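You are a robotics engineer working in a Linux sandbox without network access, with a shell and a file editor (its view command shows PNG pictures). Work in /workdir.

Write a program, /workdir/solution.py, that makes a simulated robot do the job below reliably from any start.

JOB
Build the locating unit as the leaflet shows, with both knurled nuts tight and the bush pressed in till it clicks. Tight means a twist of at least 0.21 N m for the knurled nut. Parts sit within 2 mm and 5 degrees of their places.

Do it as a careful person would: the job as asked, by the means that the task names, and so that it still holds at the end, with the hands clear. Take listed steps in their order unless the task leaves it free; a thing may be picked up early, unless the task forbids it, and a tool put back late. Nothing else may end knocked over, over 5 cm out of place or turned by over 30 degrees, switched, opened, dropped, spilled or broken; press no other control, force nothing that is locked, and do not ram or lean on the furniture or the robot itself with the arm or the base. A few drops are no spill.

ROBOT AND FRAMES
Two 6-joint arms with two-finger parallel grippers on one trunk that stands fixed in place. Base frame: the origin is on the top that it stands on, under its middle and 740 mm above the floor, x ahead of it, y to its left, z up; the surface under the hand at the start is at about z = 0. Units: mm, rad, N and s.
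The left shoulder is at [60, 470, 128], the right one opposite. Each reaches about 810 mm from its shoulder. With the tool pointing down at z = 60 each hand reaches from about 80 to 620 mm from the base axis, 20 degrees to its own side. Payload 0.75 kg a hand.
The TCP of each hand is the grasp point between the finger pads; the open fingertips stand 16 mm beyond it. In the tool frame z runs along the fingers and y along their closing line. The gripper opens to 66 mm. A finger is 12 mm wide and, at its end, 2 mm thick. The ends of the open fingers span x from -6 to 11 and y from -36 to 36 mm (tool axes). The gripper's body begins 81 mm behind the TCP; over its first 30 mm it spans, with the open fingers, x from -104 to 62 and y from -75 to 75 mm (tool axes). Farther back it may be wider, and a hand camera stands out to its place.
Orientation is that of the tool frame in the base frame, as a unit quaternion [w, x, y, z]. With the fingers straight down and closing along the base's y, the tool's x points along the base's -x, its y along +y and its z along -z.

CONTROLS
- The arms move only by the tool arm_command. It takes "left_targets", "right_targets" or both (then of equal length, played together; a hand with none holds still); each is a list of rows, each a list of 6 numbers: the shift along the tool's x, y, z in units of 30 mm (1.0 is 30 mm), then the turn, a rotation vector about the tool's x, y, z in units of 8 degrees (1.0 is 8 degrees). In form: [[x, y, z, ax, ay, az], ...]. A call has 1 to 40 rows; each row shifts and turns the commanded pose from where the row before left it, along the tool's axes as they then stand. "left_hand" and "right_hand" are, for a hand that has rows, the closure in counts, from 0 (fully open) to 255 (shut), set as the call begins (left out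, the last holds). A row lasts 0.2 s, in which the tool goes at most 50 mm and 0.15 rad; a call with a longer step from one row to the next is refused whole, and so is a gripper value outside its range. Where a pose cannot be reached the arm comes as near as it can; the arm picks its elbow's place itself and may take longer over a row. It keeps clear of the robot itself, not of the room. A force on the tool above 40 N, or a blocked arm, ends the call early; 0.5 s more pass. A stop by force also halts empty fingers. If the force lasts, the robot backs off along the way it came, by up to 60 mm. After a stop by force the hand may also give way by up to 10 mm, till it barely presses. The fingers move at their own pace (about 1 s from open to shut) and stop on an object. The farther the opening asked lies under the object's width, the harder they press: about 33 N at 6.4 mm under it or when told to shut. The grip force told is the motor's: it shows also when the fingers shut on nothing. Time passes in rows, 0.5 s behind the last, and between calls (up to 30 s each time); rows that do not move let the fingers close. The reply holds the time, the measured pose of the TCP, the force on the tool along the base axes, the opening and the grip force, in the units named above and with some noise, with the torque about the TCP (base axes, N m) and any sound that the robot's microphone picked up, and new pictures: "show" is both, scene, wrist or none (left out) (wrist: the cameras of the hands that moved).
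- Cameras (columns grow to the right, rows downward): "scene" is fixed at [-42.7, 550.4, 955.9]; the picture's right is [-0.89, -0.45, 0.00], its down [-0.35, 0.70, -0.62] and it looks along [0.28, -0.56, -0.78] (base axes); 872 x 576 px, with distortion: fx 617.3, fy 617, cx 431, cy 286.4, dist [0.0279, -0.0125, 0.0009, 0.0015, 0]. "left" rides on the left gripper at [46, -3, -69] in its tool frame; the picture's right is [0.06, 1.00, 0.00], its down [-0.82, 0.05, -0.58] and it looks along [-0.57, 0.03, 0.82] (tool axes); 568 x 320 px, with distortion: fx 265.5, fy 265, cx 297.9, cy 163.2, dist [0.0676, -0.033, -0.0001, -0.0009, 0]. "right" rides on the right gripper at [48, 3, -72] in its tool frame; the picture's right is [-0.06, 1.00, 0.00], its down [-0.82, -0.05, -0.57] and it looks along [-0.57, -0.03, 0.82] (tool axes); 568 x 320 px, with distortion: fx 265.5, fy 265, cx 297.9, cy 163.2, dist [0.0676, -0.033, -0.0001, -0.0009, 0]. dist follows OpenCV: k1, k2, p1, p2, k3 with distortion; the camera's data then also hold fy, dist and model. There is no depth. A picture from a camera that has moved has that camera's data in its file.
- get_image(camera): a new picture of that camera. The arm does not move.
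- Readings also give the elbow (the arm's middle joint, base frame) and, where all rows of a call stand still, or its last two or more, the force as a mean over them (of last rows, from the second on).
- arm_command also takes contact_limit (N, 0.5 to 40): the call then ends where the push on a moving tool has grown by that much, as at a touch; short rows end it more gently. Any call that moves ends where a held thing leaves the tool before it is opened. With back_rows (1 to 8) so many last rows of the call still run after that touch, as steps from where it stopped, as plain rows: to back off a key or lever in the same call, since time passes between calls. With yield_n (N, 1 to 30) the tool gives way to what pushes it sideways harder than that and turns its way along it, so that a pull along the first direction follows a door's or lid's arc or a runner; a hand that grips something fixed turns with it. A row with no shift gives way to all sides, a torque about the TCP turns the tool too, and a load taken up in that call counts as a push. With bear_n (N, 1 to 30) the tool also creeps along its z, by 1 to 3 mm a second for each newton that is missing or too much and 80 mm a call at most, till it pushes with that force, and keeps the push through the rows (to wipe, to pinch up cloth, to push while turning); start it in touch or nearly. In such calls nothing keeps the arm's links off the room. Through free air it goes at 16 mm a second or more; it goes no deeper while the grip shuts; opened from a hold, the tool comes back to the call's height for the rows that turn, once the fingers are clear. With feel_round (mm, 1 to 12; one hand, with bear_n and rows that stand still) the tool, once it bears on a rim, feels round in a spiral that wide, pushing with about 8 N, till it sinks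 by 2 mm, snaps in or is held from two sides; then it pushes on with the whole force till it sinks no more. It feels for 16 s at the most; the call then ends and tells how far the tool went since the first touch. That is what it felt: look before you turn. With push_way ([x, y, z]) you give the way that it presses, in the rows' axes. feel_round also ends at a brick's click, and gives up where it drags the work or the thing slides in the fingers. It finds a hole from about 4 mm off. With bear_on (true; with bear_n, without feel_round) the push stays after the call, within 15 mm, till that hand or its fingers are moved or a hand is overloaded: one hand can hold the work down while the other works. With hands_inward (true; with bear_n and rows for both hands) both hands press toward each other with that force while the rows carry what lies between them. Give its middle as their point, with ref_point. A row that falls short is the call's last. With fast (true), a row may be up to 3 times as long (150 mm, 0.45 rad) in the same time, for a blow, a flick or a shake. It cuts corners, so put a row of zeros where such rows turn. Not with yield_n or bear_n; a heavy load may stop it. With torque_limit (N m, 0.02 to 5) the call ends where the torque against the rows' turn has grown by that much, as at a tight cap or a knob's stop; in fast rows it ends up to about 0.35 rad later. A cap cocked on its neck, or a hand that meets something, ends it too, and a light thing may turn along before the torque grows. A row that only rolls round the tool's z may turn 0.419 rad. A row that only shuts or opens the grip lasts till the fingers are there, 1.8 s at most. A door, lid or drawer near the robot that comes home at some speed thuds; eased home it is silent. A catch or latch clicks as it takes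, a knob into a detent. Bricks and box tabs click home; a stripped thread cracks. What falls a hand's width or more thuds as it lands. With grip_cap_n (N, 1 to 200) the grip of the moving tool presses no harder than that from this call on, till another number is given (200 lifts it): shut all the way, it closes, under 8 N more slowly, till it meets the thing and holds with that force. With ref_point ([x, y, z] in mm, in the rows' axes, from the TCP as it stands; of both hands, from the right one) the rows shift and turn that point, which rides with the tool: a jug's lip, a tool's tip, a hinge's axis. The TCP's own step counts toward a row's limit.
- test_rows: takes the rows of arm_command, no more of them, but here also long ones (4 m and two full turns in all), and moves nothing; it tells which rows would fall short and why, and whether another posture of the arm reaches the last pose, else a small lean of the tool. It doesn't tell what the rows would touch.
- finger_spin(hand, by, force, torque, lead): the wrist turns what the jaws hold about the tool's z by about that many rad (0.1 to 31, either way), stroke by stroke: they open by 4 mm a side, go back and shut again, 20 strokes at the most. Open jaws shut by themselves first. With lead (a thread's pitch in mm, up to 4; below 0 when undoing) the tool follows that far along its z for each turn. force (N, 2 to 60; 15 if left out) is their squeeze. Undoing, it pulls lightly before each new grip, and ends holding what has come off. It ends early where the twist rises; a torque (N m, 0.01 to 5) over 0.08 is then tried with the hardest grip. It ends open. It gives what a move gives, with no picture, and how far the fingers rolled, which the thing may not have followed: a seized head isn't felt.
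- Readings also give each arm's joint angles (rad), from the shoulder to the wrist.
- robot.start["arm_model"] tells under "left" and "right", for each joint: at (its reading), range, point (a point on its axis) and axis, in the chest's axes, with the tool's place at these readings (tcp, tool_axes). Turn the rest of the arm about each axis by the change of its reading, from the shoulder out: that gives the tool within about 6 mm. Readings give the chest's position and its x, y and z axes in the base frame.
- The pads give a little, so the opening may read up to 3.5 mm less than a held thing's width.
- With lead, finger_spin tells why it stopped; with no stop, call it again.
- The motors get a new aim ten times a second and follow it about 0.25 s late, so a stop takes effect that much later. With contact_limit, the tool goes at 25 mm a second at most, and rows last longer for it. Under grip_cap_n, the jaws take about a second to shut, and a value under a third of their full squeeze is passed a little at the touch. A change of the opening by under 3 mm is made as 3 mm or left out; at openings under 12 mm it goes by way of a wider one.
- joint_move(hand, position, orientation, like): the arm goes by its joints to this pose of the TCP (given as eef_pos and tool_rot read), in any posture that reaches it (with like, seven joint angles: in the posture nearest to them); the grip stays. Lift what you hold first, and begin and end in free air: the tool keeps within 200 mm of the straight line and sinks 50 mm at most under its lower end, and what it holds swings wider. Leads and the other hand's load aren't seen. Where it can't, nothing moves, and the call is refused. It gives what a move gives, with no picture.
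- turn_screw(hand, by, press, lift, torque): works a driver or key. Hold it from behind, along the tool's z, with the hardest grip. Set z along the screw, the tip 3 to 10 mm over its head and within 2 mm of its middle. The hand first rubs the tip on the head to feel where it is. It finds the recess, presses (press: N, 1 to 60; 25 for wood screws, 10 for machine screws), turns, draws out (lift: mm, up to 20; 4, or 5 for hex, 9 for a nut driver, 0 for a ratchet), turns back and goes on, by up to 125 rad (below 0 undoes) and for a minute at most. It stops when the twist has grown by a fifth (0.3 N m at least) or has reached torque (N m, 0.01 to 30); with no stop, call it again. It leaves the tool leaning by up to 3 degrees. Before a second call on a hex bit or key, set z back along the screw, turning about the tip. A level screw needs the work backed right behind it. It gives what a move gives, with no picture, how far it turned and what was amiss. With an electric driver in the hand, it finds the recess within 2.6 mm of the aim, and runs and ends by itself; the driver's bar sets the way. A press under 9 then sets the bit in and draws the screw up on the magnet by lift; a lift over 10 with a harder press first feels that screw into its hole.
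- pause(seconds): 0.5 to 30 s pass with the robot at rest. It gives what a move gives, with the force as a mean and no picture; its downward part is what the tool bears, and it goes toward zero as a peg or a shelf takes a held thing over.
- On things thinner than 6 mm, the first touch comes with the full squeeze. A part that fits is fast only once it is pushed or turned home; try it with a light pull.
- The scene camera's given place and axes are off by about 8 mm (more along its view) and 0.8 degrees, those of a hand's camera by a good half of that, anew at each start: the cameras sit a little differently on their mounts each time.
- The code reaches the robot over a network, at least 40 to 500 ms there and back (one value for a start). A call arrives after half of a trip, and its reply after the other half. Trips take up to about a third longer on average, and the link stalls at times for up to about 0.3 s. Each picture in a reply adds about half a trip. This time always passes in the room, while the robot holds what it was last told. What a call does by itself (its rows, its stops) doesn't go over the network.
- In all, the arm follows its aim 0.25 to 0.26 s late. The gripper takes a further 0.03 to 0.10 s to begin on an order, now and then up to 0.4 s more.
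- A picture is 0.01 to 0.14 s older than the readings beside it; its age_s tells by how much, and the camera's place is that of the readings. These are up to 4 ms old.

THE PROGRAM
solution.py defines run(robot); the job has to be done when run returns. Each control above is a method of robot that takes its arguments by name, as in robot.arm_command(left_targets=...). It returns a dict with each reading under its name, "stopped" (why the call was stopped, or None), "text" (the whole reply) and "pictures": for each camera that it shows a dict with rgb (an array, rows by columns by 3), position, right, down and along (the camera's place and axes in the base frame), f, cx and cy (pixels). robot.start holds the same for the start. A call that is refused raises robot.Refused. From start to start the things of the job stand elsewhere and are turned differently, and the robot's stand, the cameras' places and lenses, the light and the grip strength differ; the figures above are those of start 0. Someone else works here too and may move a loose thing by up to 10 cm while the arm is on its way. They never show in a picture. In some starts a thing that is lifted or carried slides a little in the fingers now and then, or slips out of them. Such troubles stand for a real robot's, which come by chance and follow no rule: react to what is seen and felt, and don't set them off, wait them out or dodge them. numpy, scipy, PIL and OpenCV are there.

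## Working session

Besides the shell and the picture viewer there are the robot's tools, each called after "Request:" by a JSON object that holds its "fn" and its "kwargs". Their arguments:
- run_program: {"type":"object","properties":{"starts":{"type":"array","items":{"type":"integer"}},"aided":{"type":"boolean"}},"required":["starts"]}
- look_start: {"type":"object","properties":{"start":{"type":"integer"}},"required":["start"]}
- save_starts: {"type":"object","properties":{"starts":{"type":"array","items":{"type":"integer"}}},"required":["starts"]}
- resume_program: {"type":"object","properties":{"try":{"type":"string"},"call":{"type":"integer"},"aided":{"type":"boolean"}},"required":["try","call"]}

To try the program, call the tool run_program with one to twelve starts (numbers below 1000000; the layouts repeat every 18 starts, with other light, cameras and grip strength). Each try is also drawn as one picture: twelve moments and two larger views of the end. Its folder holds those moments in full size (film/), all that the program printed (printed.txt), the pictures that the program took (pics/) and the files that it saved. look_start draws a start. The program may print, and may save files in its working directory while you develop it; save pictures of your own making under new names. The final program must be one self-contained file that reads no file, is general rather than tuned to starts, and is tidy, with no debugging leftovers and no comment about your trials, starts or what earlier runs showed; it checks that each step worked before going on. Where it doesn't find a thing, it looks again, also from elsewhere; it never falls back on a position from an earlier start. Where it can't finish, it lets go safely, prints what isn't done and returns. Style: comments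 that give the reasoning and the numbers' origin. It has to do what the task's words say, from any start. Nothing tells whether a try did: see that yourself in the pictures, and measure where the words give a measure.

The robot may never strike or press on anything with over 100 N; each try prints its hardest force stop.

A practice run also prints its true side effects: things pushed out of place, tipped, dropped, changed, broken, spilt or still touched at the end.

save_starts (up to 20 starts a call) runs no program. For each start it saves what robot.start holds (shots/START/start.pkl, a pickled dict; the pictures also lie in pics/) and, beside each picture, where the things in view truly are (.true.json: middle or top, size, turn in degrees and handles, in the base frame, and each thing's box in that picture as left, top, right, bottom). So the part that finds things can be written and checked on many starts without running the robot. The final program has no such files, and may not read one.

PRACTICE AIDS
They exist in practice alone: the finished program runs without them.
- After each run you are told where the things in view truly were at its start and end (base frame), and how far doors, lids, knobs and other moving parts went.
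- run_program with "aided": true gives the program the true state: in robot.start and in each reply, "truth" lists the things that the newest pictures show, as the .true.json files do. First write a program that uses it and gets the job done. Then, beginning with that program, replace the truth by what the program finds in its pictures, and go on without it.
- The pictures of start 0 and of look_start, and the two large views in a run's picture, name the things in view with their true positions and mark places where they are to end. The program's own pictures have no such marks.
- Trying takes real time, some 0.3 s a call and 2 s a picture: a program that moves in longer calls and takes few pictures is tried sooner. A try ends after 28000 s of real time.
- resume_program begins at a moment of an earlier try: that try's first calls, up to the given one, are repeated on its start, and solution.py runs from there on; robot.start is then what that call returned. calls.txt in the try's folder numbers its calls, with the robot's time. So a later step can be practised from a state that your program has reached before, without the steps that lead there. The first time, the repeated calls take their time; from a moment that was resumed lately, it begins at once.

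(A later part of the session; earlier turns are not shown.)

```bash
cd /workdir; cat src/c_vision.py; cat src/f_plan.py
```

```text
# ---------------------------------------------------------------------------------------------- pictures

# Ranges of log(red / green), log(blue / green) and log(green), each less that of the wooden top in the same
# camera, which takes out the light and the colour cast. They were read off the things in many pictures.
COLOURS = {
    'wood': ((-0.05, 0.07), (-0.1, 0.06), (-0.6, 0.4)),
    'white': ((-0.26, -0.12), (0.17, 0.36), (-0.25, 1.0)),
    'steel': ((-0.3, -0.12), (0.19, 0.45), (-0.5, 1.0)),
    'polished': ((-0.3, 0.02), (0.0, 0.45), (-0.8, 0.8)),
    'black': ((-0.32, -0.08), (0.17, 0.5), (-2.5, -0.15)),
    'yellow': ((-0.26, 0.1), (-2.0, -0.32), (-0.8, 0.8)),
    'brass': ((-0.2, 0.1), (-2.0, 0.3), (-0.8, 0.9)),
    'orange': ((0.2, 0.8), (-1.0, 0.05), (-1.0, 0.5)),
    'red': ((0.38, 1.5), (0.17, 0.5), (-1.3, 0.3)),
    'green': ((-1.8, -0.65), (-0.4, 0.25), (-0.6, 0.6)),
    'blue': ((-1.5, -0.48), (0.65, 1.4), (-1.2, 0.4)),
}
MIRRORS = ('steel', 'polished')    # these take on the colour of what is next to them


def sample(image, pixels, how=cv2.INTER_LINEAR):
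    pixels = pixels.astype(np.float32)
    return cv2.remap(image, pixels[..., 0], pixels[..., 1], how)


class View:
    """A picture freed of its distortion. Poses are given in the camera's frame."""

    def __init__(self, picture, camera):
        self.camera = camera
        self.focal, self.centre = np.array([picture['f'], picture['fy']]), np.array([picture['cx'], picture['cy']])
        matrix = np.array([[self.focal[0], 0, self.centre[0]], [0, self.focal[1], self.centre[1]], [0, 0, 1]])
        height, width = picture['rgb'].shape[:2]
        u, v = cv2.initUndistortRectifyMap(matrix, np.array(picture['dist'], float), None, matrix, (width, height), cv2.CV_32F)
        straight = cv2.remap(picture['rgb'].astype(np.float32), u, v, cv2.INTER_CUBIC, borderMode=cv2.BORDER_REPLICATE)
        self.image = np.maximum(cv2.GaussianBlur(straight, (0, 0), 0.7), 0)
        self.valid = ((u > 2) & (u < width - 3) & (v > 2) & (v < height - 3)).astype(np.uint8)
        self.valid[[0, -1]] = self.valid[:, [0, -1]] = 0
        self.frame = self.valid.copy()
        # Slopes are taken as a share of the brightness around, so that an edge in the shade counts as well.
        self.brightness = cv2.GaussianBlur(self.image.mean(2), (0, 0), 4) + 40
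        self.slopes = [cv2.Sobel(self.image, -1, i, 1 - i, scale=1 / 8) for i in (1, 0)]
        self.wood = np.zeros(3)
        self.likeness = {}

    def project(self, points):
        return points[..., :2] / np.maximum(points[..., 2:], 1) * self.focal + self.centre

    def shows(self, points):
        pixels = np.clip(self.project(points).round(), 0, np.array(self.valid.shape[::-1]) - 1).astype(int)
        return (self.valid[pixels[..., 1], pixels[..., 0]] > 0) & (points[..., 2] > 20)

    def normals(self, points, tangents):
        along = unit(self.project(points + 0.1 * tangents) - self.project(points))
        return np.c_[-along[:, 1], along[:, 0]]

    def variant(self, **changes):
        """A copy with some fields changed, less what was worked out from them."""
        view = copy.copy(self)
        view.__dict__ = {name: value for name, value in vars(self).items() if name not in ('ridges', 'by_hue')}
        view.__dict__.update(changes, likeness={})
        return view

    def without_fingers(self, tool, width, outline_only=False):
        """A held part lies between the fingers, so they can't hide it; for it only their outline is left out."""
        valid = self.frame.copy()
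        for side in (-1, 1):
            corners = self.project(apply(tool, finger_outline(width, side)))
            # Behind its tapered end a finger widens and fills the picture's lower corner.
            back = corners[0] + 0.15 * (corners[0] - corners[1])
            beyond = [corners[-1] + 3 * (corners[-1] - corners[-2]), (back[0] + side * 900, 2000), back + (side * 900, -150), back]
            polygon = [np.vstack([corners, beyond]).round().astype(np.int32)]
            if not outline_only:
                cv2.fillPoly(valid, polygon, 0)
            cv2.polylines(valid, polygon, True, 0, 5 if outline_only else 7)
        return self.variant(valid=valid)

    @cached_property
    def by_hue(self):
        """The view with the edges of its hue alone. Steel stands out from the wood in it, and its highlights don't."""
        hue = cv2.GaussianBlur(self.tints[..., 0] - self.tints[..., 1], (0, 0), 0.7)
        slopes = [cv2.Sobel(hue, -1, i, 1 - i, scale=1 / 8) * self.brightness for i in (1, 0)]
        return self.variant(slopes=[np.dstack([slope, 0 * slope]) for slope in slopes])

    @cached_property
    def tints(self):
        red, green, blue = np.log(self.image + 10).transpose(2, 0, 1)
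        return np.dstack([red - green, blue - green, green])

    def like(self, colour):
        """How well each pixel fits a colour, from 0 to 1."""
        if colour not in self.likeness:
            low, high = np.array(COLOURS[colour]).T + self.wood
            outside = np.maximum(np.maximum(low - self.tints, self.tints - high), 0) / (0.06, 0.08, 0.15)
            self.likeness[colour] = (np.exp(-0.5 * (outside ** 2).sum(2)) * self.valid).astype(np.float32)
        return self.likeness[colour]

    @staticmethod
    def strength(contrast):
        """Grain and noise stay under about 1.5 % of the brightness a pixel; 5 % is a clear edge."""
        return np.clip((contrast - 0.015) / 0.035, 0, 1)

    @cached_property
    def ridges(self):
        """Thin edges as vectors at twice their angle, so that clutter of all directions sums to nothing."""
        across, down = self.slopes
        double = np.dstack([(across ** 2 - down ** 2).sum(2), 2 * (across * down).sum(2)])
        size = np.sqrt(np.linalg.norm(double, axis=2))
        angle = 0.5 * np.arctan2(double[..., 1], double[..., 0])
        grid, step = np.dstack(np.indices(size.shape)[::-1]), np.dstack([np.cos(angle), np.sin(angle)])
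        crest = (size >= sample(size, grid + step)) & (size > sample(size, grid - step))
        return (unit(double) * (self.strength(size / self.brightness) * crest * self.valid)[..., None]).astype(np.float32)

    def crossings(self, pixels, normals, reach, contrast):
        """The edges met along each normal: their offsets in pixels and their strengths."""
        offsets = np.arange(-reach, reach + 0.1, 0.5)
        path = pixels[:, None] + offsets[:, None] * normals[:, None]
        across, down = (sample(slope, path, cv2.INTER_CUBIC) for slope in self.slopes)
        nx, ny = normals.T[:, :, None, None]
        size, skew = np.linalg.norm(across * nx + down * ny, axis=2), np.linalg.norm(across * ny - down * nx, axis=2)
        before, here, after = size[:, :-2], size[:, 1:-1], size[:, 2:]
        crest = (here > before) & (here >= after) & (here > 1.6 * skew[:, 1:-1])
        crest &= sample(self.valid, path[:, 1:-1], cv2.INTER_NEAREST) > 0
        peak = np.clip(0.25 * (before - after) / np.minimum(before - 2 * here + after, -1e-6), -0.5, 0.5)
        return offsets[1:-1] + peak, crest * self.strength(here / contrast / np.maximum(sample(self.brightness, path[:, 1:-1]), 40))


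class Match:
    """A shape fitted to the edges in a view.

    It starts from one pose and is held near the expected one by that pose's covariance. The outcome: pose,
    information (what the picture alone tells about it), seen (the share of its edges in sight), quality (the
    share of those that were found), rims (the same without the flanks, which fit as well when the thing slides
    along them) and colour (how well its skin has the right one).
    """

    def __init__(self, view, shape, start, expected, covariance, others, reach):
        view = view.by_hue if shape.by_hue else view
        self.view, self.shape, self.pose = view, shape, start
        self.seen = self.quality = self.rims = self.colour = self.strain = 0.0
        firmness = np.linalg.inv(covariance)
        # Each sample is drawn to the edges near it; "near" narrows from the reach down to under a pixel, or the slack.
        slack = max(1.0, shape.slack * view.focal[0] / max(start[2, 3], 50))
        for widths in np.geomspace(max(reach / 2, slack), 0.7 * slack, 12).reshape(4, 3):
            samples = shape.edges(inverse(self.pose)[:3, 3])
            in_sight = self._in_sight(samples[:, :3], others)
            self.seen, samples = in_sight.sum() / max(len(samples), 1), samples[in_sight]
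            if len(samples) < 10:
                self.seen = 0.0
                return
            points, rotation = apply(self.pose, samples[:, :3]), self.pose[:3, :3]
            pixels, normals = view.project(points), view.normals(points, samples[:, 3:6] @ rotation.T)
            pull = normals * view.focal / points[:, 2:]
            pull = np.c_[pull, -(pull * points[:, :2]).sum(1) / points[:, 2]] @ rotation
            jacobian = np.c_[pull, np.cross(samples[:, :3], pull)]
            offsets, strengths = view.crossings(pixels, normals, np.ceil(2 * widths[0]) + 1, shape.contrast)
            # Neighbouring samples err alike, so all together count as 40 at most, of half a pixel each.
            trust = min(1, 40 / len(samples), len(np.unique(pixels // 3, axis=0)) / len(samples)) / (0.5 * slack) ** 2
            step, strain = np.zeros(6), between(expected, self.pose)
            for width in np.repeat(widths, 2):
                near = strengths * np.exp(-0.5 * ((offsets - (jacobian @ step)[:, None]) / width) ** 2)
                total = near.sum(1) + 1e-9
                weighted = jacobian.T * (trust * total / (total + 0.25))
                self.information, pull = weighted @ jacobian, weighted @ ((near * offsets).sum(1) / total)
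                step = np.linalg.solve(self.information + firmness, pull - firmness @ strain)
            self.pose, self.pull = moved(self.pose, step), pull - self.information @ step
        found = (strengths * (abs(offsets - (jacobian @ step)[:, None]) < slack)).max(1)
        self.quality, self.rims = found.mean(), found @ samples[:, 6] / max(samples[:, 6].sum(), 1)
        self.strain = np.sqrt((strain + step) @ firmness @ (strain + step))
        self.colour = self._likeness(shape.skin, others, 1) * (1 - self._likeness(shape.beside, others, 0))

    def _likeness(self, points, others, unseen):
        points = points[~self.shape.body.hide(points, inverse(self.pose)[:3, 3])]
        points = apply(self.pose, points[self._in_sight(points, others)])
        return sample(self.view.like(self.shape.colour), self.view.project(points)[None]).mean() if len(points) else unseen

    @property
    def merit(self):
        return (self.quality + self.rims) / 2 * (0.5 + 0.5 * self.colour) * min(1, 0.5 + self.seen) - 0.01 * self.strain

    @property
    def convincing(self):
        return self.seen > 0.15 and self.quality > 0.5 and self.strain < 6 and (self.colour > 0.4 or self.shape.colour in MIRRORS)

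    def _in_sight(self, points, others):
        points = apply(self.pose, points)
        return self.view.shows(points) & ~others.hide(points, np.zeros(3))


def best_shifts(view, shape, starts, plane, radius):
    """Slides each start pose over a disc in a plane (two unit vectors); gives (score, pose), the best first."""
    view = view.by_hue if shape.by_hue else view
    pixel = max(starts[0][2, 3], 50) / view.focal[0]
    blur = float(np.clip(radius / pixel / 8, 1.5, 5).round(0))
    key = ('ridges', blur)
    if key not in view.likeness:
        view.likeness[key] = cv2.GaussianBlur(view.ridges, (0, 0), blur) * np.float32(2.5 * blur)
    steps = np.arange(-radius, radius + 1e-6, radius / np.ceil(radius / (1.4 * blur * pixel)))
    shifts = np.array([(a, b) for a in steps for b in steps if np.hypot(a, b) <= radius + 1e-6]) @ plane
    found = []
    for start in starts:
        eye = inverse(start)[:3, 3]
        samples = shape.edges(eye)
        samples = samples[::len(samples) // 130 + 1]
        points = apply(start, samples[:, :3])
        nx, ny = view.normals(points, samples[:, 3:6] @ start[:3, :3].T).T
        ridges = sample(view.likeness[key], view.project(points + shifts[:, None]))
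        scores = np.minimum(ridges[..., 0] * (nx * nx - ny * ny) + ridges[..., 1] * 2 * nx * ny, 1).mean(1)
        skin = apply(start, shape.skin[~shape.body.hide(shape.skin, eye)])
        if len(skin):
            scores *= 0.2 + sample(view.like(shape.colour), view.project(skin + shifts[:, None])).mean(1)
        if len(shape.beside):
            scores *= 1 - sample(view.like(shape.colour), view.project(apply(start, shape.beside) + shifts[:, None])).mean(1)
        found.append((scores.max(), pose(shifts[scores.argmax()]) @ start))
    return sorted(found, key=lambda entry: -entry[0])


# ---------------------------------------------------------------------------------------------- choosing a grasp

# For each part: the width that the fingers close on, the height on the part where they touch, and how far
# their tips reach past that point.
GRIPS = {
    'dowel': (12, 55, 8), 'riser': (40, 23, 8), 'blue shim': (40, 2.5, 4), 'red shim': (40, 1.5, 4),
    'retainer': (40, 8, 5), 'washer': (26, 2, 4), 'nut': (30, 13, 9.5), 'bush': (28, 15.5, 3.5),
    'ring': (34, 7, 4.5), 'pin': (22.6, 46, 8),
}
# The same for a part that lies on its side, where the top would stop the fingertips, and for one upside down.
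SIDE_GRIPS = {**GRIPS, 'dowel': (12, 53, 3), 'pin': (22.6, 46, 7), 'nut': (30, 13.5, 6)}
FLIPPED_GRIPS = {'nut': (30, 12, 6), 'bush': (22.6, 6, 4)}
STROKE = 2.8    # a nut is spun by rolling the wrist from minus this to plus this
LEANS = np.arange(-90, 91, 5) * DEG
RELAY = 4.5    # setting a part down on the way costs as much as leaning by 35 degrees at both ends
# The camera looks along a slender part that is held at this lean, and then sees least of where its foot is.
SLENDER, END_ON = ('dowel', 'pin'), -30 * DEG
PLAY = 16    # the fingers open this much wider than a part, where there is room


class Grip:
    """How a part is pinched: with so much play for the open fingers, and a plate so far off its middle."""

    def __init__(self, kind, upness=1.0, play=PLAY, shift=0):
        flipped = upness < -0.5
        self.kind, (self.width, height, past) = kind, (GRIPS if upness > 0.5 else FLIPPED_GRIPS if flipped else SIDE_GRIPS)[kind]
        self.opening, self.pinch = self.width + play, pose((shift, 0, height), DOWN if flipped else np.eye(3))
        self.cost = (PLAY - play) / 5 + abs(shift) / (20 if 'shim' in kind else 6)
        # The pads' middle is 2 mm off the tool's axis, but a nut has to lie on that axis to be spun.
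        self.reach = pose((0 if kind == 'nut' else -2, 0, past - 16))

    def tool(self, lean):
        """The tool's pose in the part's frame. It leans about the closing line; below 0 its camera is on top."""
        return self.pinch @ pose(rotation=rot_y(-lean) @ DOWN) @ self.reach


def grips_for(part):
    """Shims are light enough to be taken by an end; their shifts keep the fingers off the rails."""
    shifts = (0, 15, -15, 49, -49) if 'shim' in part.kind else (0, 20, -20) if part.shape.deck else (0,)
    grips = [Grip(part.kind, part.shape.own[2, 2], play, shift) for shift in shifts for play in (PLAY, 9)]
    return sorted(grips, key=lambda grip: grip.cost)


class Holds:
    """The ways in which an arm can hold a part at a pose and lift it by rise: a table of costs by lean and turn.

    The fingers need so much room when the part is raised by clear. With a roll, the wrist should be near it.
    """

    def __init__(self, arm, grip, where, solids, rise=45, clear=5, least_room=3, roll=None):
        self.arm, self.grip, self.where, self.solids = arm, grip, where, solids
        self.rise, self.clear, self.least_room, self.roll = rise, clear, least_room, roll
        self.turns, self.known = np.arange(0, 2 * np.pi, SHAPES[grip.kind].period or 10 * DEG), {}

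    @cached_property
    def tools(self):
        return self.where @ pose(rotation=rot_z(self.turns)) @ self.grip.tool(LEANS)[:, None]

    @cached_property
    def costs(self):
        low, high = (self.arm.reading_for(raised(self.tools, up)) for up in (0, self.rise))
        margin = np.minimum(ease(self.arm.hand, low), ease(self.arm.hand, high))
        tilt = np.arccos(np.clip(-self.tools[..., 2, 2], -1, 1)) / DEG
        # Leaning with the camera low gives a flat view, which tells least about where things are.
        costs = tilt / np.where(self.tools[..., 2, 0] < 0, 15, 30) + 0.5 * abs(low[..., 3])
        costs += 4 * np.maximum(0, 0.25 - margin) + 5 * np.maximum(0, BENT + 0.1 - high[..., 2])
        costs += 0.1 * abs(low[..., 5]) if self.roll is None else abs(low[..., 5] - self.roll) + np.where(LEANS, np.inf, 0)[:, None]
        if self.grip.kind in SLENDER:
            costs += 1.3 * np.maximum(0, 1 - ((LEANS[:, None] - END_ON) / (22 * DEG)) ** 2)
        for tool in self.arm.tried:
            # The trace is over 2.75 for orientations within 29 degrees of each other.
            alike = (self.tools[..., :3, :3] * tool[:3, :3]).sum((-1, -2)) > 2.75
            costs += 1.5 * alike * (np.linalg.norm(self.tools[..., :3, 3] - tool[:3, 3], axis=-1) < 12)
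        # The fingers close level, unless a plate lies aslant and leaves no choice.
        level = abs(self.tools[..., 2, 1]) < (0.6 if SHAPES[self.grip.kind].period else 0.15)
        return np.where((margin > 0) & level & (tilt < 66), costs, np.inf)

    @cached_property
    def bounds(self):
        return self.costs.min(1)

    def best(self, index):
        """(cost, turn) of the best hold at one lean, now with the room around the hand and the camera's view."""
        if index not in self.known:
            rims = SHAPES[self.grip.kind].fixed_edges[:, :3]
            foot, best = apply(raised(self.where, self.rise - 15), rims[rims[:, 2] < rims[:, 2].min() + 1]), (np.inf, None)
            for k in np.argsort(self.costs[index]):
                cost, tool = self.costs[index, k], self.tools[index, k]
                if cost >= best[0]:
                    break
                room = self.arm.room(raised(tool, self.clear), self.grip.opening, self.solids)
                if room > self.least_room and self.arm.admits(tool):
                    # The part's foot should be in sight as it enters or leaves its seat.
                    hidden = self.solids.hide(foot, apply(raised(tool, self.rise - 15), self.arm.camera.local[:3, 3]))
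                    best = min(best, (cost + max(0, 10 - room) / 4 + 2 * hidden.mean(), self.turns[k]))
            self.known[index] = best
        return self.known[index]


class Plan:
    """Carries a part to a place in one grasp: the lean, and the turn about the part's axis at both ends."""

    def __init__(self, cost=np.inf, arm=None, grip=None, place=None, lean=0.0, take_turn=0.0, put_turn=0.0):
        self.cost, self.arm, self.grip, self.place = cost, arm, grip, place
        self.lean, self.take_turn, self.put_turn = lean, take_turn, put_turn


def carry(takes, puts, extra, best):
    """The cheapest plan, given each arm's holds at the start and at the place, an extra cost and a plan to beat."""
    for take, put in zip(takes, puts):
        if extra >= best.cost or extra + take.bounds.min() >= best.cost:
            continue
        for index in np.argsort(take.bounds + put.bounds):
            if extra + take.bounds[index] + put.bounds[index] >= best.cost:
                break
            cost = extra + put.best(index)[0]
            if cost + take.bounds[index] < best.cost and cost + take.best(index)[0] < best.cost:
                best = Plan(cost + take.best(index)[0], take.arm, take.grip, put.where, LEANS[index], take.best(index)[1], put.best(index)[1])
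    return best


def free_spots(world, part, near):
    """Places on the bare top with room for a part and the fingers around it, the nearest and roomiest first."""
    spots = GRID[::5, ::5].reshape(-1, 3)
    bare = 5 * cv2.distanceTransform(cv2.medianBlur(world.bare.astype(np.uint8), 3), cv2.DIST_L2, 3)[::5, ::5].ravel().clip(0, 99)
    free = np.minimum(world.solids(without=[part]).distance(spots + (0, 0, 5)), bare + 8) - part.shape.radius
    off_turrets = np.min([np.linalg.norm((spots - SHOULDER[hand])[:, :2], axis=1) for hand in HANDS], axis=0) > 250
    order = np.argsort(np.linalg.norm(spots - near, axis=1) - 2 * np.minimum(free, 60))
    return spots[order][(off_turrets & (free > 28))[order]]


def plan_for(world, arms, part, place, depth, least_room):
    """The best way to a seat that lies so deep under its entry. It may lead to a spot where a hand takes it on."""
    solids, roll, best = world.solids(without=[part]), -STROKE if part.kind == 'nut' else None, Plan()

    def holds(grip, where, **options):
        return [Holds(arm, grip, where, solids, **options) for arm in arms]

    def seats(grip):
        return holds(grip, place, rise=depth + 19, clear=np.clip(depth - 5, 5, 9), least_room=2, roll=roll)

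    takes = {grip: holds(grip, part.pose @ part.shape.own, least_room=least_room) for grip in grips_for(part)}
    if not any(take.best(index)[0] < np.inf for each in takes.values() for take in each for index in np.argsort(take.bounds)):
        return best
    for grip, take in takes.items():
        best = carry(take, seats(grip), grip.cost, best)
    spots, again = free_spots(world, part, place[:3, 3])[:80], [Grip(part.kind, play=play) for play in (PLAY, 9)]
    ends = {grip: seats(grip) for grip in again}
    for spot in spots:
        halt, onward = pose(spot, place[:3, :3]), Plan(best.cost - RELAY - 0.7)
        for grip, end in ends.items():
            onward = carry(holds(grip, halt), end, grip.cost, onward)
        for grip, take in takes.items() if onward.arm else ():
            best = carry(take, holds(grip, halt), grip.cost + RELAY + onward.cost, best)
    # What can't be set upright in one grasp is first laid on its side, across the arm's reach.
    if not best.arm and isinstance(part.shape, Toppled):
        for spot, (grip, take), turn in itertools.product(spots[:30], takes.items(), (90, -90, 180)):
            for index, arm in enumerate(arms):
                halt = pose(spot, rot_z(heading(spot - SHOULDER[arm.hand]) + turn * DEG)) @ TOPPLED[part.kind][0].own
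                best = carry([take[index]], [Holds(arm, grip, halt, solids)], grip.cost, best)
    return best
```

```bash
cd /workdir; cat src/e_arm.py; sed -n 312,322p src/g_job.py
```

```text
# ---------------------------------------------------------------------------------------------- moving an arm

ROW = np.repeat([30, 8 * DEG], 3)    # the units of arm_command's rows


class Trouble(Exception):
    """A step can't go on as planned, but may be tried again."""


class Stuck(Exception):
    """The job can't be finished."""


def quaternion_matrix(q):
    w, axis = q[0], np.array(q[1:], float)
    return cv2.Rodrigues(unit(axis) * 2 * np.arctan2(np.linalg.norm(axis), w))[0]


def camera_pose(picture):
    u, _, v = np.linalg.svd(np.array([picture['right'], picture['down'], picture['along']]).T)
    return pose(picture['position'], u @ v)


def gripper_points(width):
    """Points on the gripper (tool frame) and the room that each needs. The fingertips' corners come first."""
    points = []
    # The fingers taper: their depth, their span in x, and their inner and outer faces from the opening.
    for z, low, high, inner, outer in ((15.5, -6, 9, 0, 2.5), (8, -6, 11, 0, 5.5), (0, -7, 12, 1, 9), (-9, -10, 14, 2, 13),
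                                       (-18, -13, 16, 3, 18), (-30, -18, 22, 4, 30), (-45, -22, 25, 6, 40), (-62, -24, 25, 6, 42)):
        points += [(x, side * (width / 2 + y), z, 0 if z > -20 else 4)
                   for side in (-1, 1) for y in (inner, outer) for x in (low, (low + high) / 2, high)]
    points += [(x, y, -81, 10) for x in (-28, 0, 28) for y in np.linspace(-75, 75, 9)]
    points += [(x, y, -71, 10) for x in (42, 60) for y in (-18, 0, 18)]
    points += [(x, y, -94, 10) for x in (-104, -85, -65, -45) for y in (-20, 0, 20)]
    points += [(x, 0, z, 35) for x, z in ((-85, -120), (-40, -130), (30, -115), (0, -160), (0, -200))]
    return np.array(points, float)


# With the elbow straighter than this, the joints' friction alone reads as 30 N and nears the robot's force stop.
BENT = 0.78


def ease(hand, q):
    """How far joint readings are from the nearest limit, in rad; below zero they are out of bounds.

    The ranges are those of arm_model, less a margin for friction. The elbow must stay bent, the wrist off
    its singular straight, and the robot refuses to swing an arm more than 77 degrees toward its mast.
    """
    waist = (-75.5 * DEG, 1.2) if hand == 'left' else (-1.2, 75.5 * DEG)
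    low, high = np.array([waist, (-1.6, 1.17), (0.55, 2.9), (-2.0, 2.0), (0.3, 2.12), (-2.97, 2.97)]).T
    return np.minimum(q - low, high - q).min(-1)


class Arm:
    """Moves one arm to true poses and keeps its part of the filter up to date."""

    # What the joint offsets leave unexplained; it changes over some 150 mm of travel.
    SLACK = spread(0.4, 0.5, 0.12, 0.12)

    def __init__(self, robot, world, hand):
        self.robot, self.world, self.hand = robot, world, hand
        self.joints = world.put(Joints(hand), np.eye(4), np.array([2, 2, 2, 3, 3, 5]) * DEG)
        self.tool = world.put(Thing(), np.eye(4), self.SLACK, self.joints)
        mount = inverse(self._read_pose(robot.start)) @ camera_pose(robot.start['pictures'][hand])
        self.camera = world.put(Thing(), mount, spread(4.5, 9, 0.45, 0.45), self.tool)
        self.joints.reading = joints_for(hand, self._read_pose(robot.start))
        self.held, self.grip, self.heard = None, None, ''
        self.tried = []    # tool poses that have failed in the present step
        self.note(robot.start)
        self._lose_track()

    def _read_pose(self, reply):
        return pose(reply[self.hand + '_eef_pos'], quaternion_matrix(reply[self.hand + '_tool_rot']))

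    def note(self, reply):
        """Takes in a reply's readings."""
        reading = joints_for(self.hand, self._read_pose(reply))
        way = np.abs(reading - self.joints.reading) @ (450, 450, 300, 150, 150, 50) / 150
        keep = np.exp(-way / 2)
        self.tool.local = moved(np.eye(4), keep * between(np.eye(4), self.tool.local))
        self.world.fade(self.tool, keep, np.sqrt(1 - keep ** 2) * self.SLACK)
        self.world.fade(self.joints, 1, np.full(6, 0.02 * DEG * np.sqrt(way)))
        self.joints.reading, self.reply, self.width = reading, reply, reply[self.hand + '_width']
        self.heard += str(reply.get('heard') or '')

    def _lose_track(self):
        """Rows add to the commanded pose, which can't be read; some calls change it by an unknown amount."""
        self.goal, self.command, self.on_track = self.joints.reading, self._read_pose(self.reply), False
        self.way, self.bias = np.zeros(6), self._friction(self.goal)[0]

    def regain_track(self):
        """A joint move to where the arm is sets the commanded pose outright. For free air only."""
        if not self.on_track:
            place, rotation = (list(self.reply[self.hand + name]) for name in ('_eef_pos', '_tool_rot'))
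            like = list(self.reply[self.hand + '_joint angles'])
            try:
                reply = self.robot.joint_move(hand=self.hand, position=place, orientation=rotation, like=like)
            except self.robot.Refused:
                return
            self._lose_track()
            self.on_track = not reply['stopped']
            self.note(reply)

    def reading_for(self, tool):
        return (joints_for(self.hand, tool @ inverse(self.tool.local)) - self.joints.offsets + np.pi) % (2 * np.pi) - np.pi

    def pose_at(self, reading):
        return forward(self.hand, reading + self.joints.offsets) @ self.tool.local

    @property
    def aim(self):
        """Where the tool is meant to be."""
        return self.pose_at(self.goal)

    @property
    def holding(self):
        """The pads give by up to 3.5 mm; fingers that are closer than that have lost their part."""
        return -5 < self.width - self.grip.width < 2

    def _friction(self, q):
        """How far each joint sags under gravity, and how far friction makes it trail; fitted to test moves."""
        _, points, tool = links(self.hand, q)
        elbow, wrist, hand = (np.hypot(*(p - SHOULDER[self.hand])[:2]) for p in (points[2], points[3], tool[:3, 3] - 100 * tool[:3, 2]))
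        moment = 9.81e-3 * (0.5 * elbow * np.sign(q[1] + ELBOW_OFFSET) + 0.5 * wrist + 0.9 * hand)
        return np.array([0, 3.2 * moment, 6, 0, 3, 0]) * 1e-3, np.array([2.5, 1.9 * moment + 4.5, 6.5, 3, 3, 3]) * 1e-3

    def follow(self, path, opening=None, look=False, **options):
        """Leads the joints through a list of readings, a row or more for each. Gives a view if asked."""
        commands = []
        for q in path:
            self.way = np.where(abs(q - self.goal) > 4e-4, np.sign(q - self.goal), self.way)
            sag, trail = self._friction(q)
            self.goal = q
            commands.append(q - sag + self.way * trail + self.bias)
        rows, last = [], joints_for(self.hand, self.command)
        for q in commands:
            # A row that only rolls the wrist may be nearly three times as long as another.
            most = 0.41 if abs(q - last)[:5].max() < 1e-7 else 0.14
            for count in itertools.count(int(abs(q - last).max() / 0.41) + 1):
                poses = [self.command] + [forward(self.hand, last + (q - last) * (i + 1) / count) for i in range(count)]
                steps = np.array([between(a, b) for a, b in zip(poses, poses[1:])])
                if np.linalg.norm(steps[:, :3], axis=1).max() < 40 and np.linalg.norm(steps[:, 3:], axis=1).max() < most:
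                    break
            rows += (steps / ROW).round(6).tolist()
            self.command, last = poses[-1], q
        rows += [[0.0] * 6] * (2 if look else 1)
        if opening is not None:
            options[self.hand + '_hand'] = int(np.clip(round(255 * (1 - opening / 66.4)), 0, 255))
        for first in range(0, len(rows), 40):
            show = 'wrist' if look and first + 40 >= len(rows) else 'none'
            try:
                reply = self.robot.arm_command(**{self.hand + '_targets': rows[first:first + 40]}, show=show, **options)
            except self.robot.Refused as refusal:
                reply = dict(self.reply, stopped=str(refusal))
            self.note(reply)
            if reply['stopped'] or 'out of reach' in reply['text']:
                self._lose_track()
                raise Trouble(f"the {self.hand} arm was stopped: {reply['stopped'] or 'out of reach'}")
        return self._view(reply) if look else None

    def _view(self, reply):
        return self.mask(self.world.view(reply['pictures'][self.hand], self.camera))

    def mask(self, view, outline_only=False):
        return view.without_fingers(inverse(self.camera.local), self.width, outline_only)

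    def find_fingers(self, view):
        """Corrects the camera's mount on the fingers and masks them anew. Only a clean fit counts, as they have inner edges too."""
        self.world.track(view.variant(valid=view.frame), self.tool, fingers(self.width), quality=0.87)
        return self.mask(view)

    def look(self):
        return self.follow([], look=True)

    def line(self, start, end, step):
        """Readings along a straight line between two tool poses."""
        twist = between(start, end)
        count = int(max(np.linalg.norm(twist[:3]), 300 * np.linalg.norm(twist[3:])) / step) + 1
        return [self.reading_for(moved(start, twist * (i + 1) / count)) for i in range(count)]

    def glide(self, target, step=3, **options):
        return self.follow(self.line(self.aim, target, step), **options)

    def approach(self, target, beyond=0, **options):
        """Comes down on a pose from 14 mm over it, and on by so much.

        Where a joint sticks depends on how it came, so each is brought in over a fresh stroke and always the
        same way; the error that is left then repeats itself and can be taken out.
        """
        over = self.reading_for(raised(target, 14))
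        run_up = np.where(self.reading_for(target) - over < -2e-3, -1, 1) * np.array([6, 0, 0, 12, 0, 12]) * 1e-3
        path = self.line(self.aim, self.pose_at(over - run_up), 15) + [over - run_up, over - run_up / 2, over]
        return self.follow(path + self.line(raised(target, 14), raised(target, -beyond), 3.5), **options)

    def learn(self):
        """Takes out most of the error that the last move in free air has left; the rest of it is chance."""
        self.bias = self.bias + 0.7 * np.clip(self.goal - self.joints.reading, -0.025, 0.025)

    def relax(self, tool):
        """Aims at a pose with no allowance for friction: the joints stay put, and give way alike to all sides."""
        self.goal = np.r_[self.reading_for(tool)[:5], self.goal[5]]
        self.way[:5] = 0

    def roll(self, angle, wait, **options):
        """Rolls the wrist to a reading, after some rows in which the fingers can move."""
        angles = np.linspace(self.goal[5], angle, int(abs(angle - self.goal[5]) / 0.4) + 2)[1:]
        return self.follow([self.goal] * wait + [np.r_[self.goal[:5], each] for each in angles], **options)

    @property
    def twist(self):
        """The torque against a clockwise roll. It comes from the roll's own motor, which has little friction."""
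        return -np.dot(self.reply[self.hand + '_wrist_torque'], self._read_pose(self.reply)[:3, 2])

    def room(self, tool, width, solids, cargo=None):
        """The least free room around the gripper, and around what it holds, at a pose."""
        points = gripper_points(width) if cargo is None else np.vstack([gripper_points(width), cargo])
        places = apply(tool, points[:, :3])
        return (np.minimum(solids.distance(places), places[:, 2] + 2) - points[:, 3]).min()

    def near_turret(self, tool):
        """The robot refuses no pose farther than this from the arm's foot; that was mapped with test_rows."""
        return np.linalg.norm(tool[:2, 3] - SHOULDER[self.hand][:2]) < 225 and tool[2, 3] < 135

    def admits(self, tool):
        """Whether the robot lets the hand come down to a pose, with 6 mm to spare toward the turret."""
        if not self.near_turret(tool):
            return True
        nearer = pose(6 * unit((SHOULDER[self.hand] - tool[:3, 3]) * (1, 1, 0))) @ tool
        over, *down = (self.reading_for(raised(nearer, up)) for up in (130, 45, -3))
        poses = [forward(self.hand, q) for q in [*np.linspace(joints_for(self.hand, self.command), over, 6), *down]]
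        rows = [(between(a, b) / ROW).round(6).tolist() for a, b in zip(poses, poses[1:])]
        try:
            return 'fall short' not in self.robot.test_rows(**{self.hand + '_targets': rows})['text']
        except self.robot.Refused:
            return False

    def within_reach(self, tool):
        """The pose itself, or the same place with the tool leaning out as far as keeps the elbow bent."""
        out = tool[:2, 3] - SHOULDER[self.hand][:2]
        for lean in np.arange(0, 50, 2) * DEG:
            leant = pose(tool[:3, 3], cv2.Rodrigues(np.r_[unit(out)[::-1] * (1, -1), 0] * lean)[0] @ tool[:3, :3])
            reading = self.reading_for(leant)
            if reading[2] > BENT - 0.08 and reading[4] < 2.1:
                break
        return leant

    def upright_path(self, tool, height):
        """Readings from a pose straight up to a height."""
        rises = np.linspace(0, max(height - tool[2, 3], 0), int(max(height - tool[2, 3], 0) / 18) + 2)
        return [self.reading_for(self.within_reach(raised(tool, rise))) for rise in rises]

    def travel(self, target, **options):
        """Goes up, across and down to a pose, at the lowest height that keeps well clear of everything."""
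        solids, cargo = self.world.solids(without=[self.held]), None
        if self.held:
            edges = apply(self.held.local, self.held.shape.fixed_edges[::4, :3])
            cargo = np.c_[edges, np.zeros(len(edges))]
        width, routes = max(self.width, options.get('opening', 0)), []
        for height, tuck in itertools.product((0, 110, 140, 170, 200, 240, 290), (0, 0.5)):
            up, down = self.upright_path(self.aim, height), self.upright_path(target, height)[::-1]
            # Tucking the arm in on the way takes the hand past the leaflet.
            count = int((abs(down[0] - up[-1]) * (500, 500, 400, 250, 250, 240)).max() / 30) + 2
            shares = np.linspace(0, 1, count)[:, None]
            across = up[-1] + shares * (down[0] - up[-1]) + tuck * np.sin(np.pi * shares) * (0, -0.6, 0.6, 0, 0, 0)
            finer = np.vstack([across, (across[1:] + across[:-1]) / 2])
            path = up + list(across[1:-1]) + down
            tools = [self.pose_at(q) for q in finer]
            if ease(self.hand, np.array(path)).min() > min(ease(self.hand, self.goal), 0) - 0.03 and not any(map(self.near_turret, tools)):
                routes.append((min(self.room(tool, width, solids, cargo) for tool in tools), path))
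                if routes[-1][0] > 18:
                    break
        room, path = max(routes, key=lambda route: route[0], default=(0, None))
        if room < 4:
            raise Trouble(f'the {self.hand} arm has no free way')
        self.bias = np.zeros(6)
        return self.follow([q for before, q in zip([self.goal] + path, path) if abs(q - before).max() > 1e-4], **options)

    def park(self):
        """Out to the arm's own side, clear of the other arm."""
        side = 1 if self.hand == 'left' else -1
        target = pose(SHOULDER[self.hand] + (210, side * 110, 200), rot_z(side * 0.48) @ DOWN)
        if np.linalg.norm(self.aim[:3, 3] - target[:3, 3]) > 40:
            self.travel(target)

    def viewpoints(self, target, distance, tilt, turn, leeway=40):
        """Tool poses that show a place over the fingertips, the best first.

        They keep near a distance, a tilt from straight above and a turn of the hand, the last within its leeway.
        """
        options = np.array(list(itertools.product(range(-leeway, leeway + 1, 20), (0, 12, 24), range(-30, 36, 5), (0, 35, 70))))
        turns, tilts, leans, farther = options[np.argsort(abs(options) @ (1 / 40, 1 / 10, 1 / 15, 1 / 30), kind='stable')].T
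        out = heading(np.array(target[:2]) - SHOULDER[self.hand][:2])
        # The line of sight that passes over the fingertips lies 19 degrees off the tool's axis.
        rotations = rot_z(out) @ rot_y(-leans * DEG) @ rot_z((turn + turns) * DEG) @ rot_y((19 - tilt - tilts) * DEG) @ DOWN
        ahead = self.camera.local[:3, 3] + np.outer(distance + farther, rot_y(-19 * DEG)[:, 2])
        tools = pose(target - np.einsum('nij,nj->ni', rotations, ahead), rotations)
        readings, solids = self.reading_for(tools), self.world.solids(without=[self.held])
        return (tool for tool in tools[(ease(self.hand, readings) > 0.03) & (readings[:, 2] > BENT)]
                if not self.near_turret(tool) and self.room(tool, 66, solids) > 25)


                print(f'    over the seat, off by {miss[:3].round(2)} mm {(miss[3:] / DEG).round(2)} deg', self.mouth(step).round(1))  # dbg
                if np.linalg.norm(miss[:2]) < allowed and np.linalg.norm(miss[3:]) < 1.5 * DEG:
                    break
            # The part is let go a little early where the fingers would meet the unit.
            solids, last = self.world.solids(without=[part]), step.entry - 3.5 if step.kind == 'nut' else level - 1.5
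            while arm.room(seat(last), arm.width + 1, solids) < 0.8 and last < step.entry:
                last += 0.5
            self.lower(arm, step, seat, last, radius)
            if step.kind == 'pin':
                self.world.fade(self.fitted('ring'), 1, spread(2, 0, 0, 0))
            self.watch(arm, arm.look())
```

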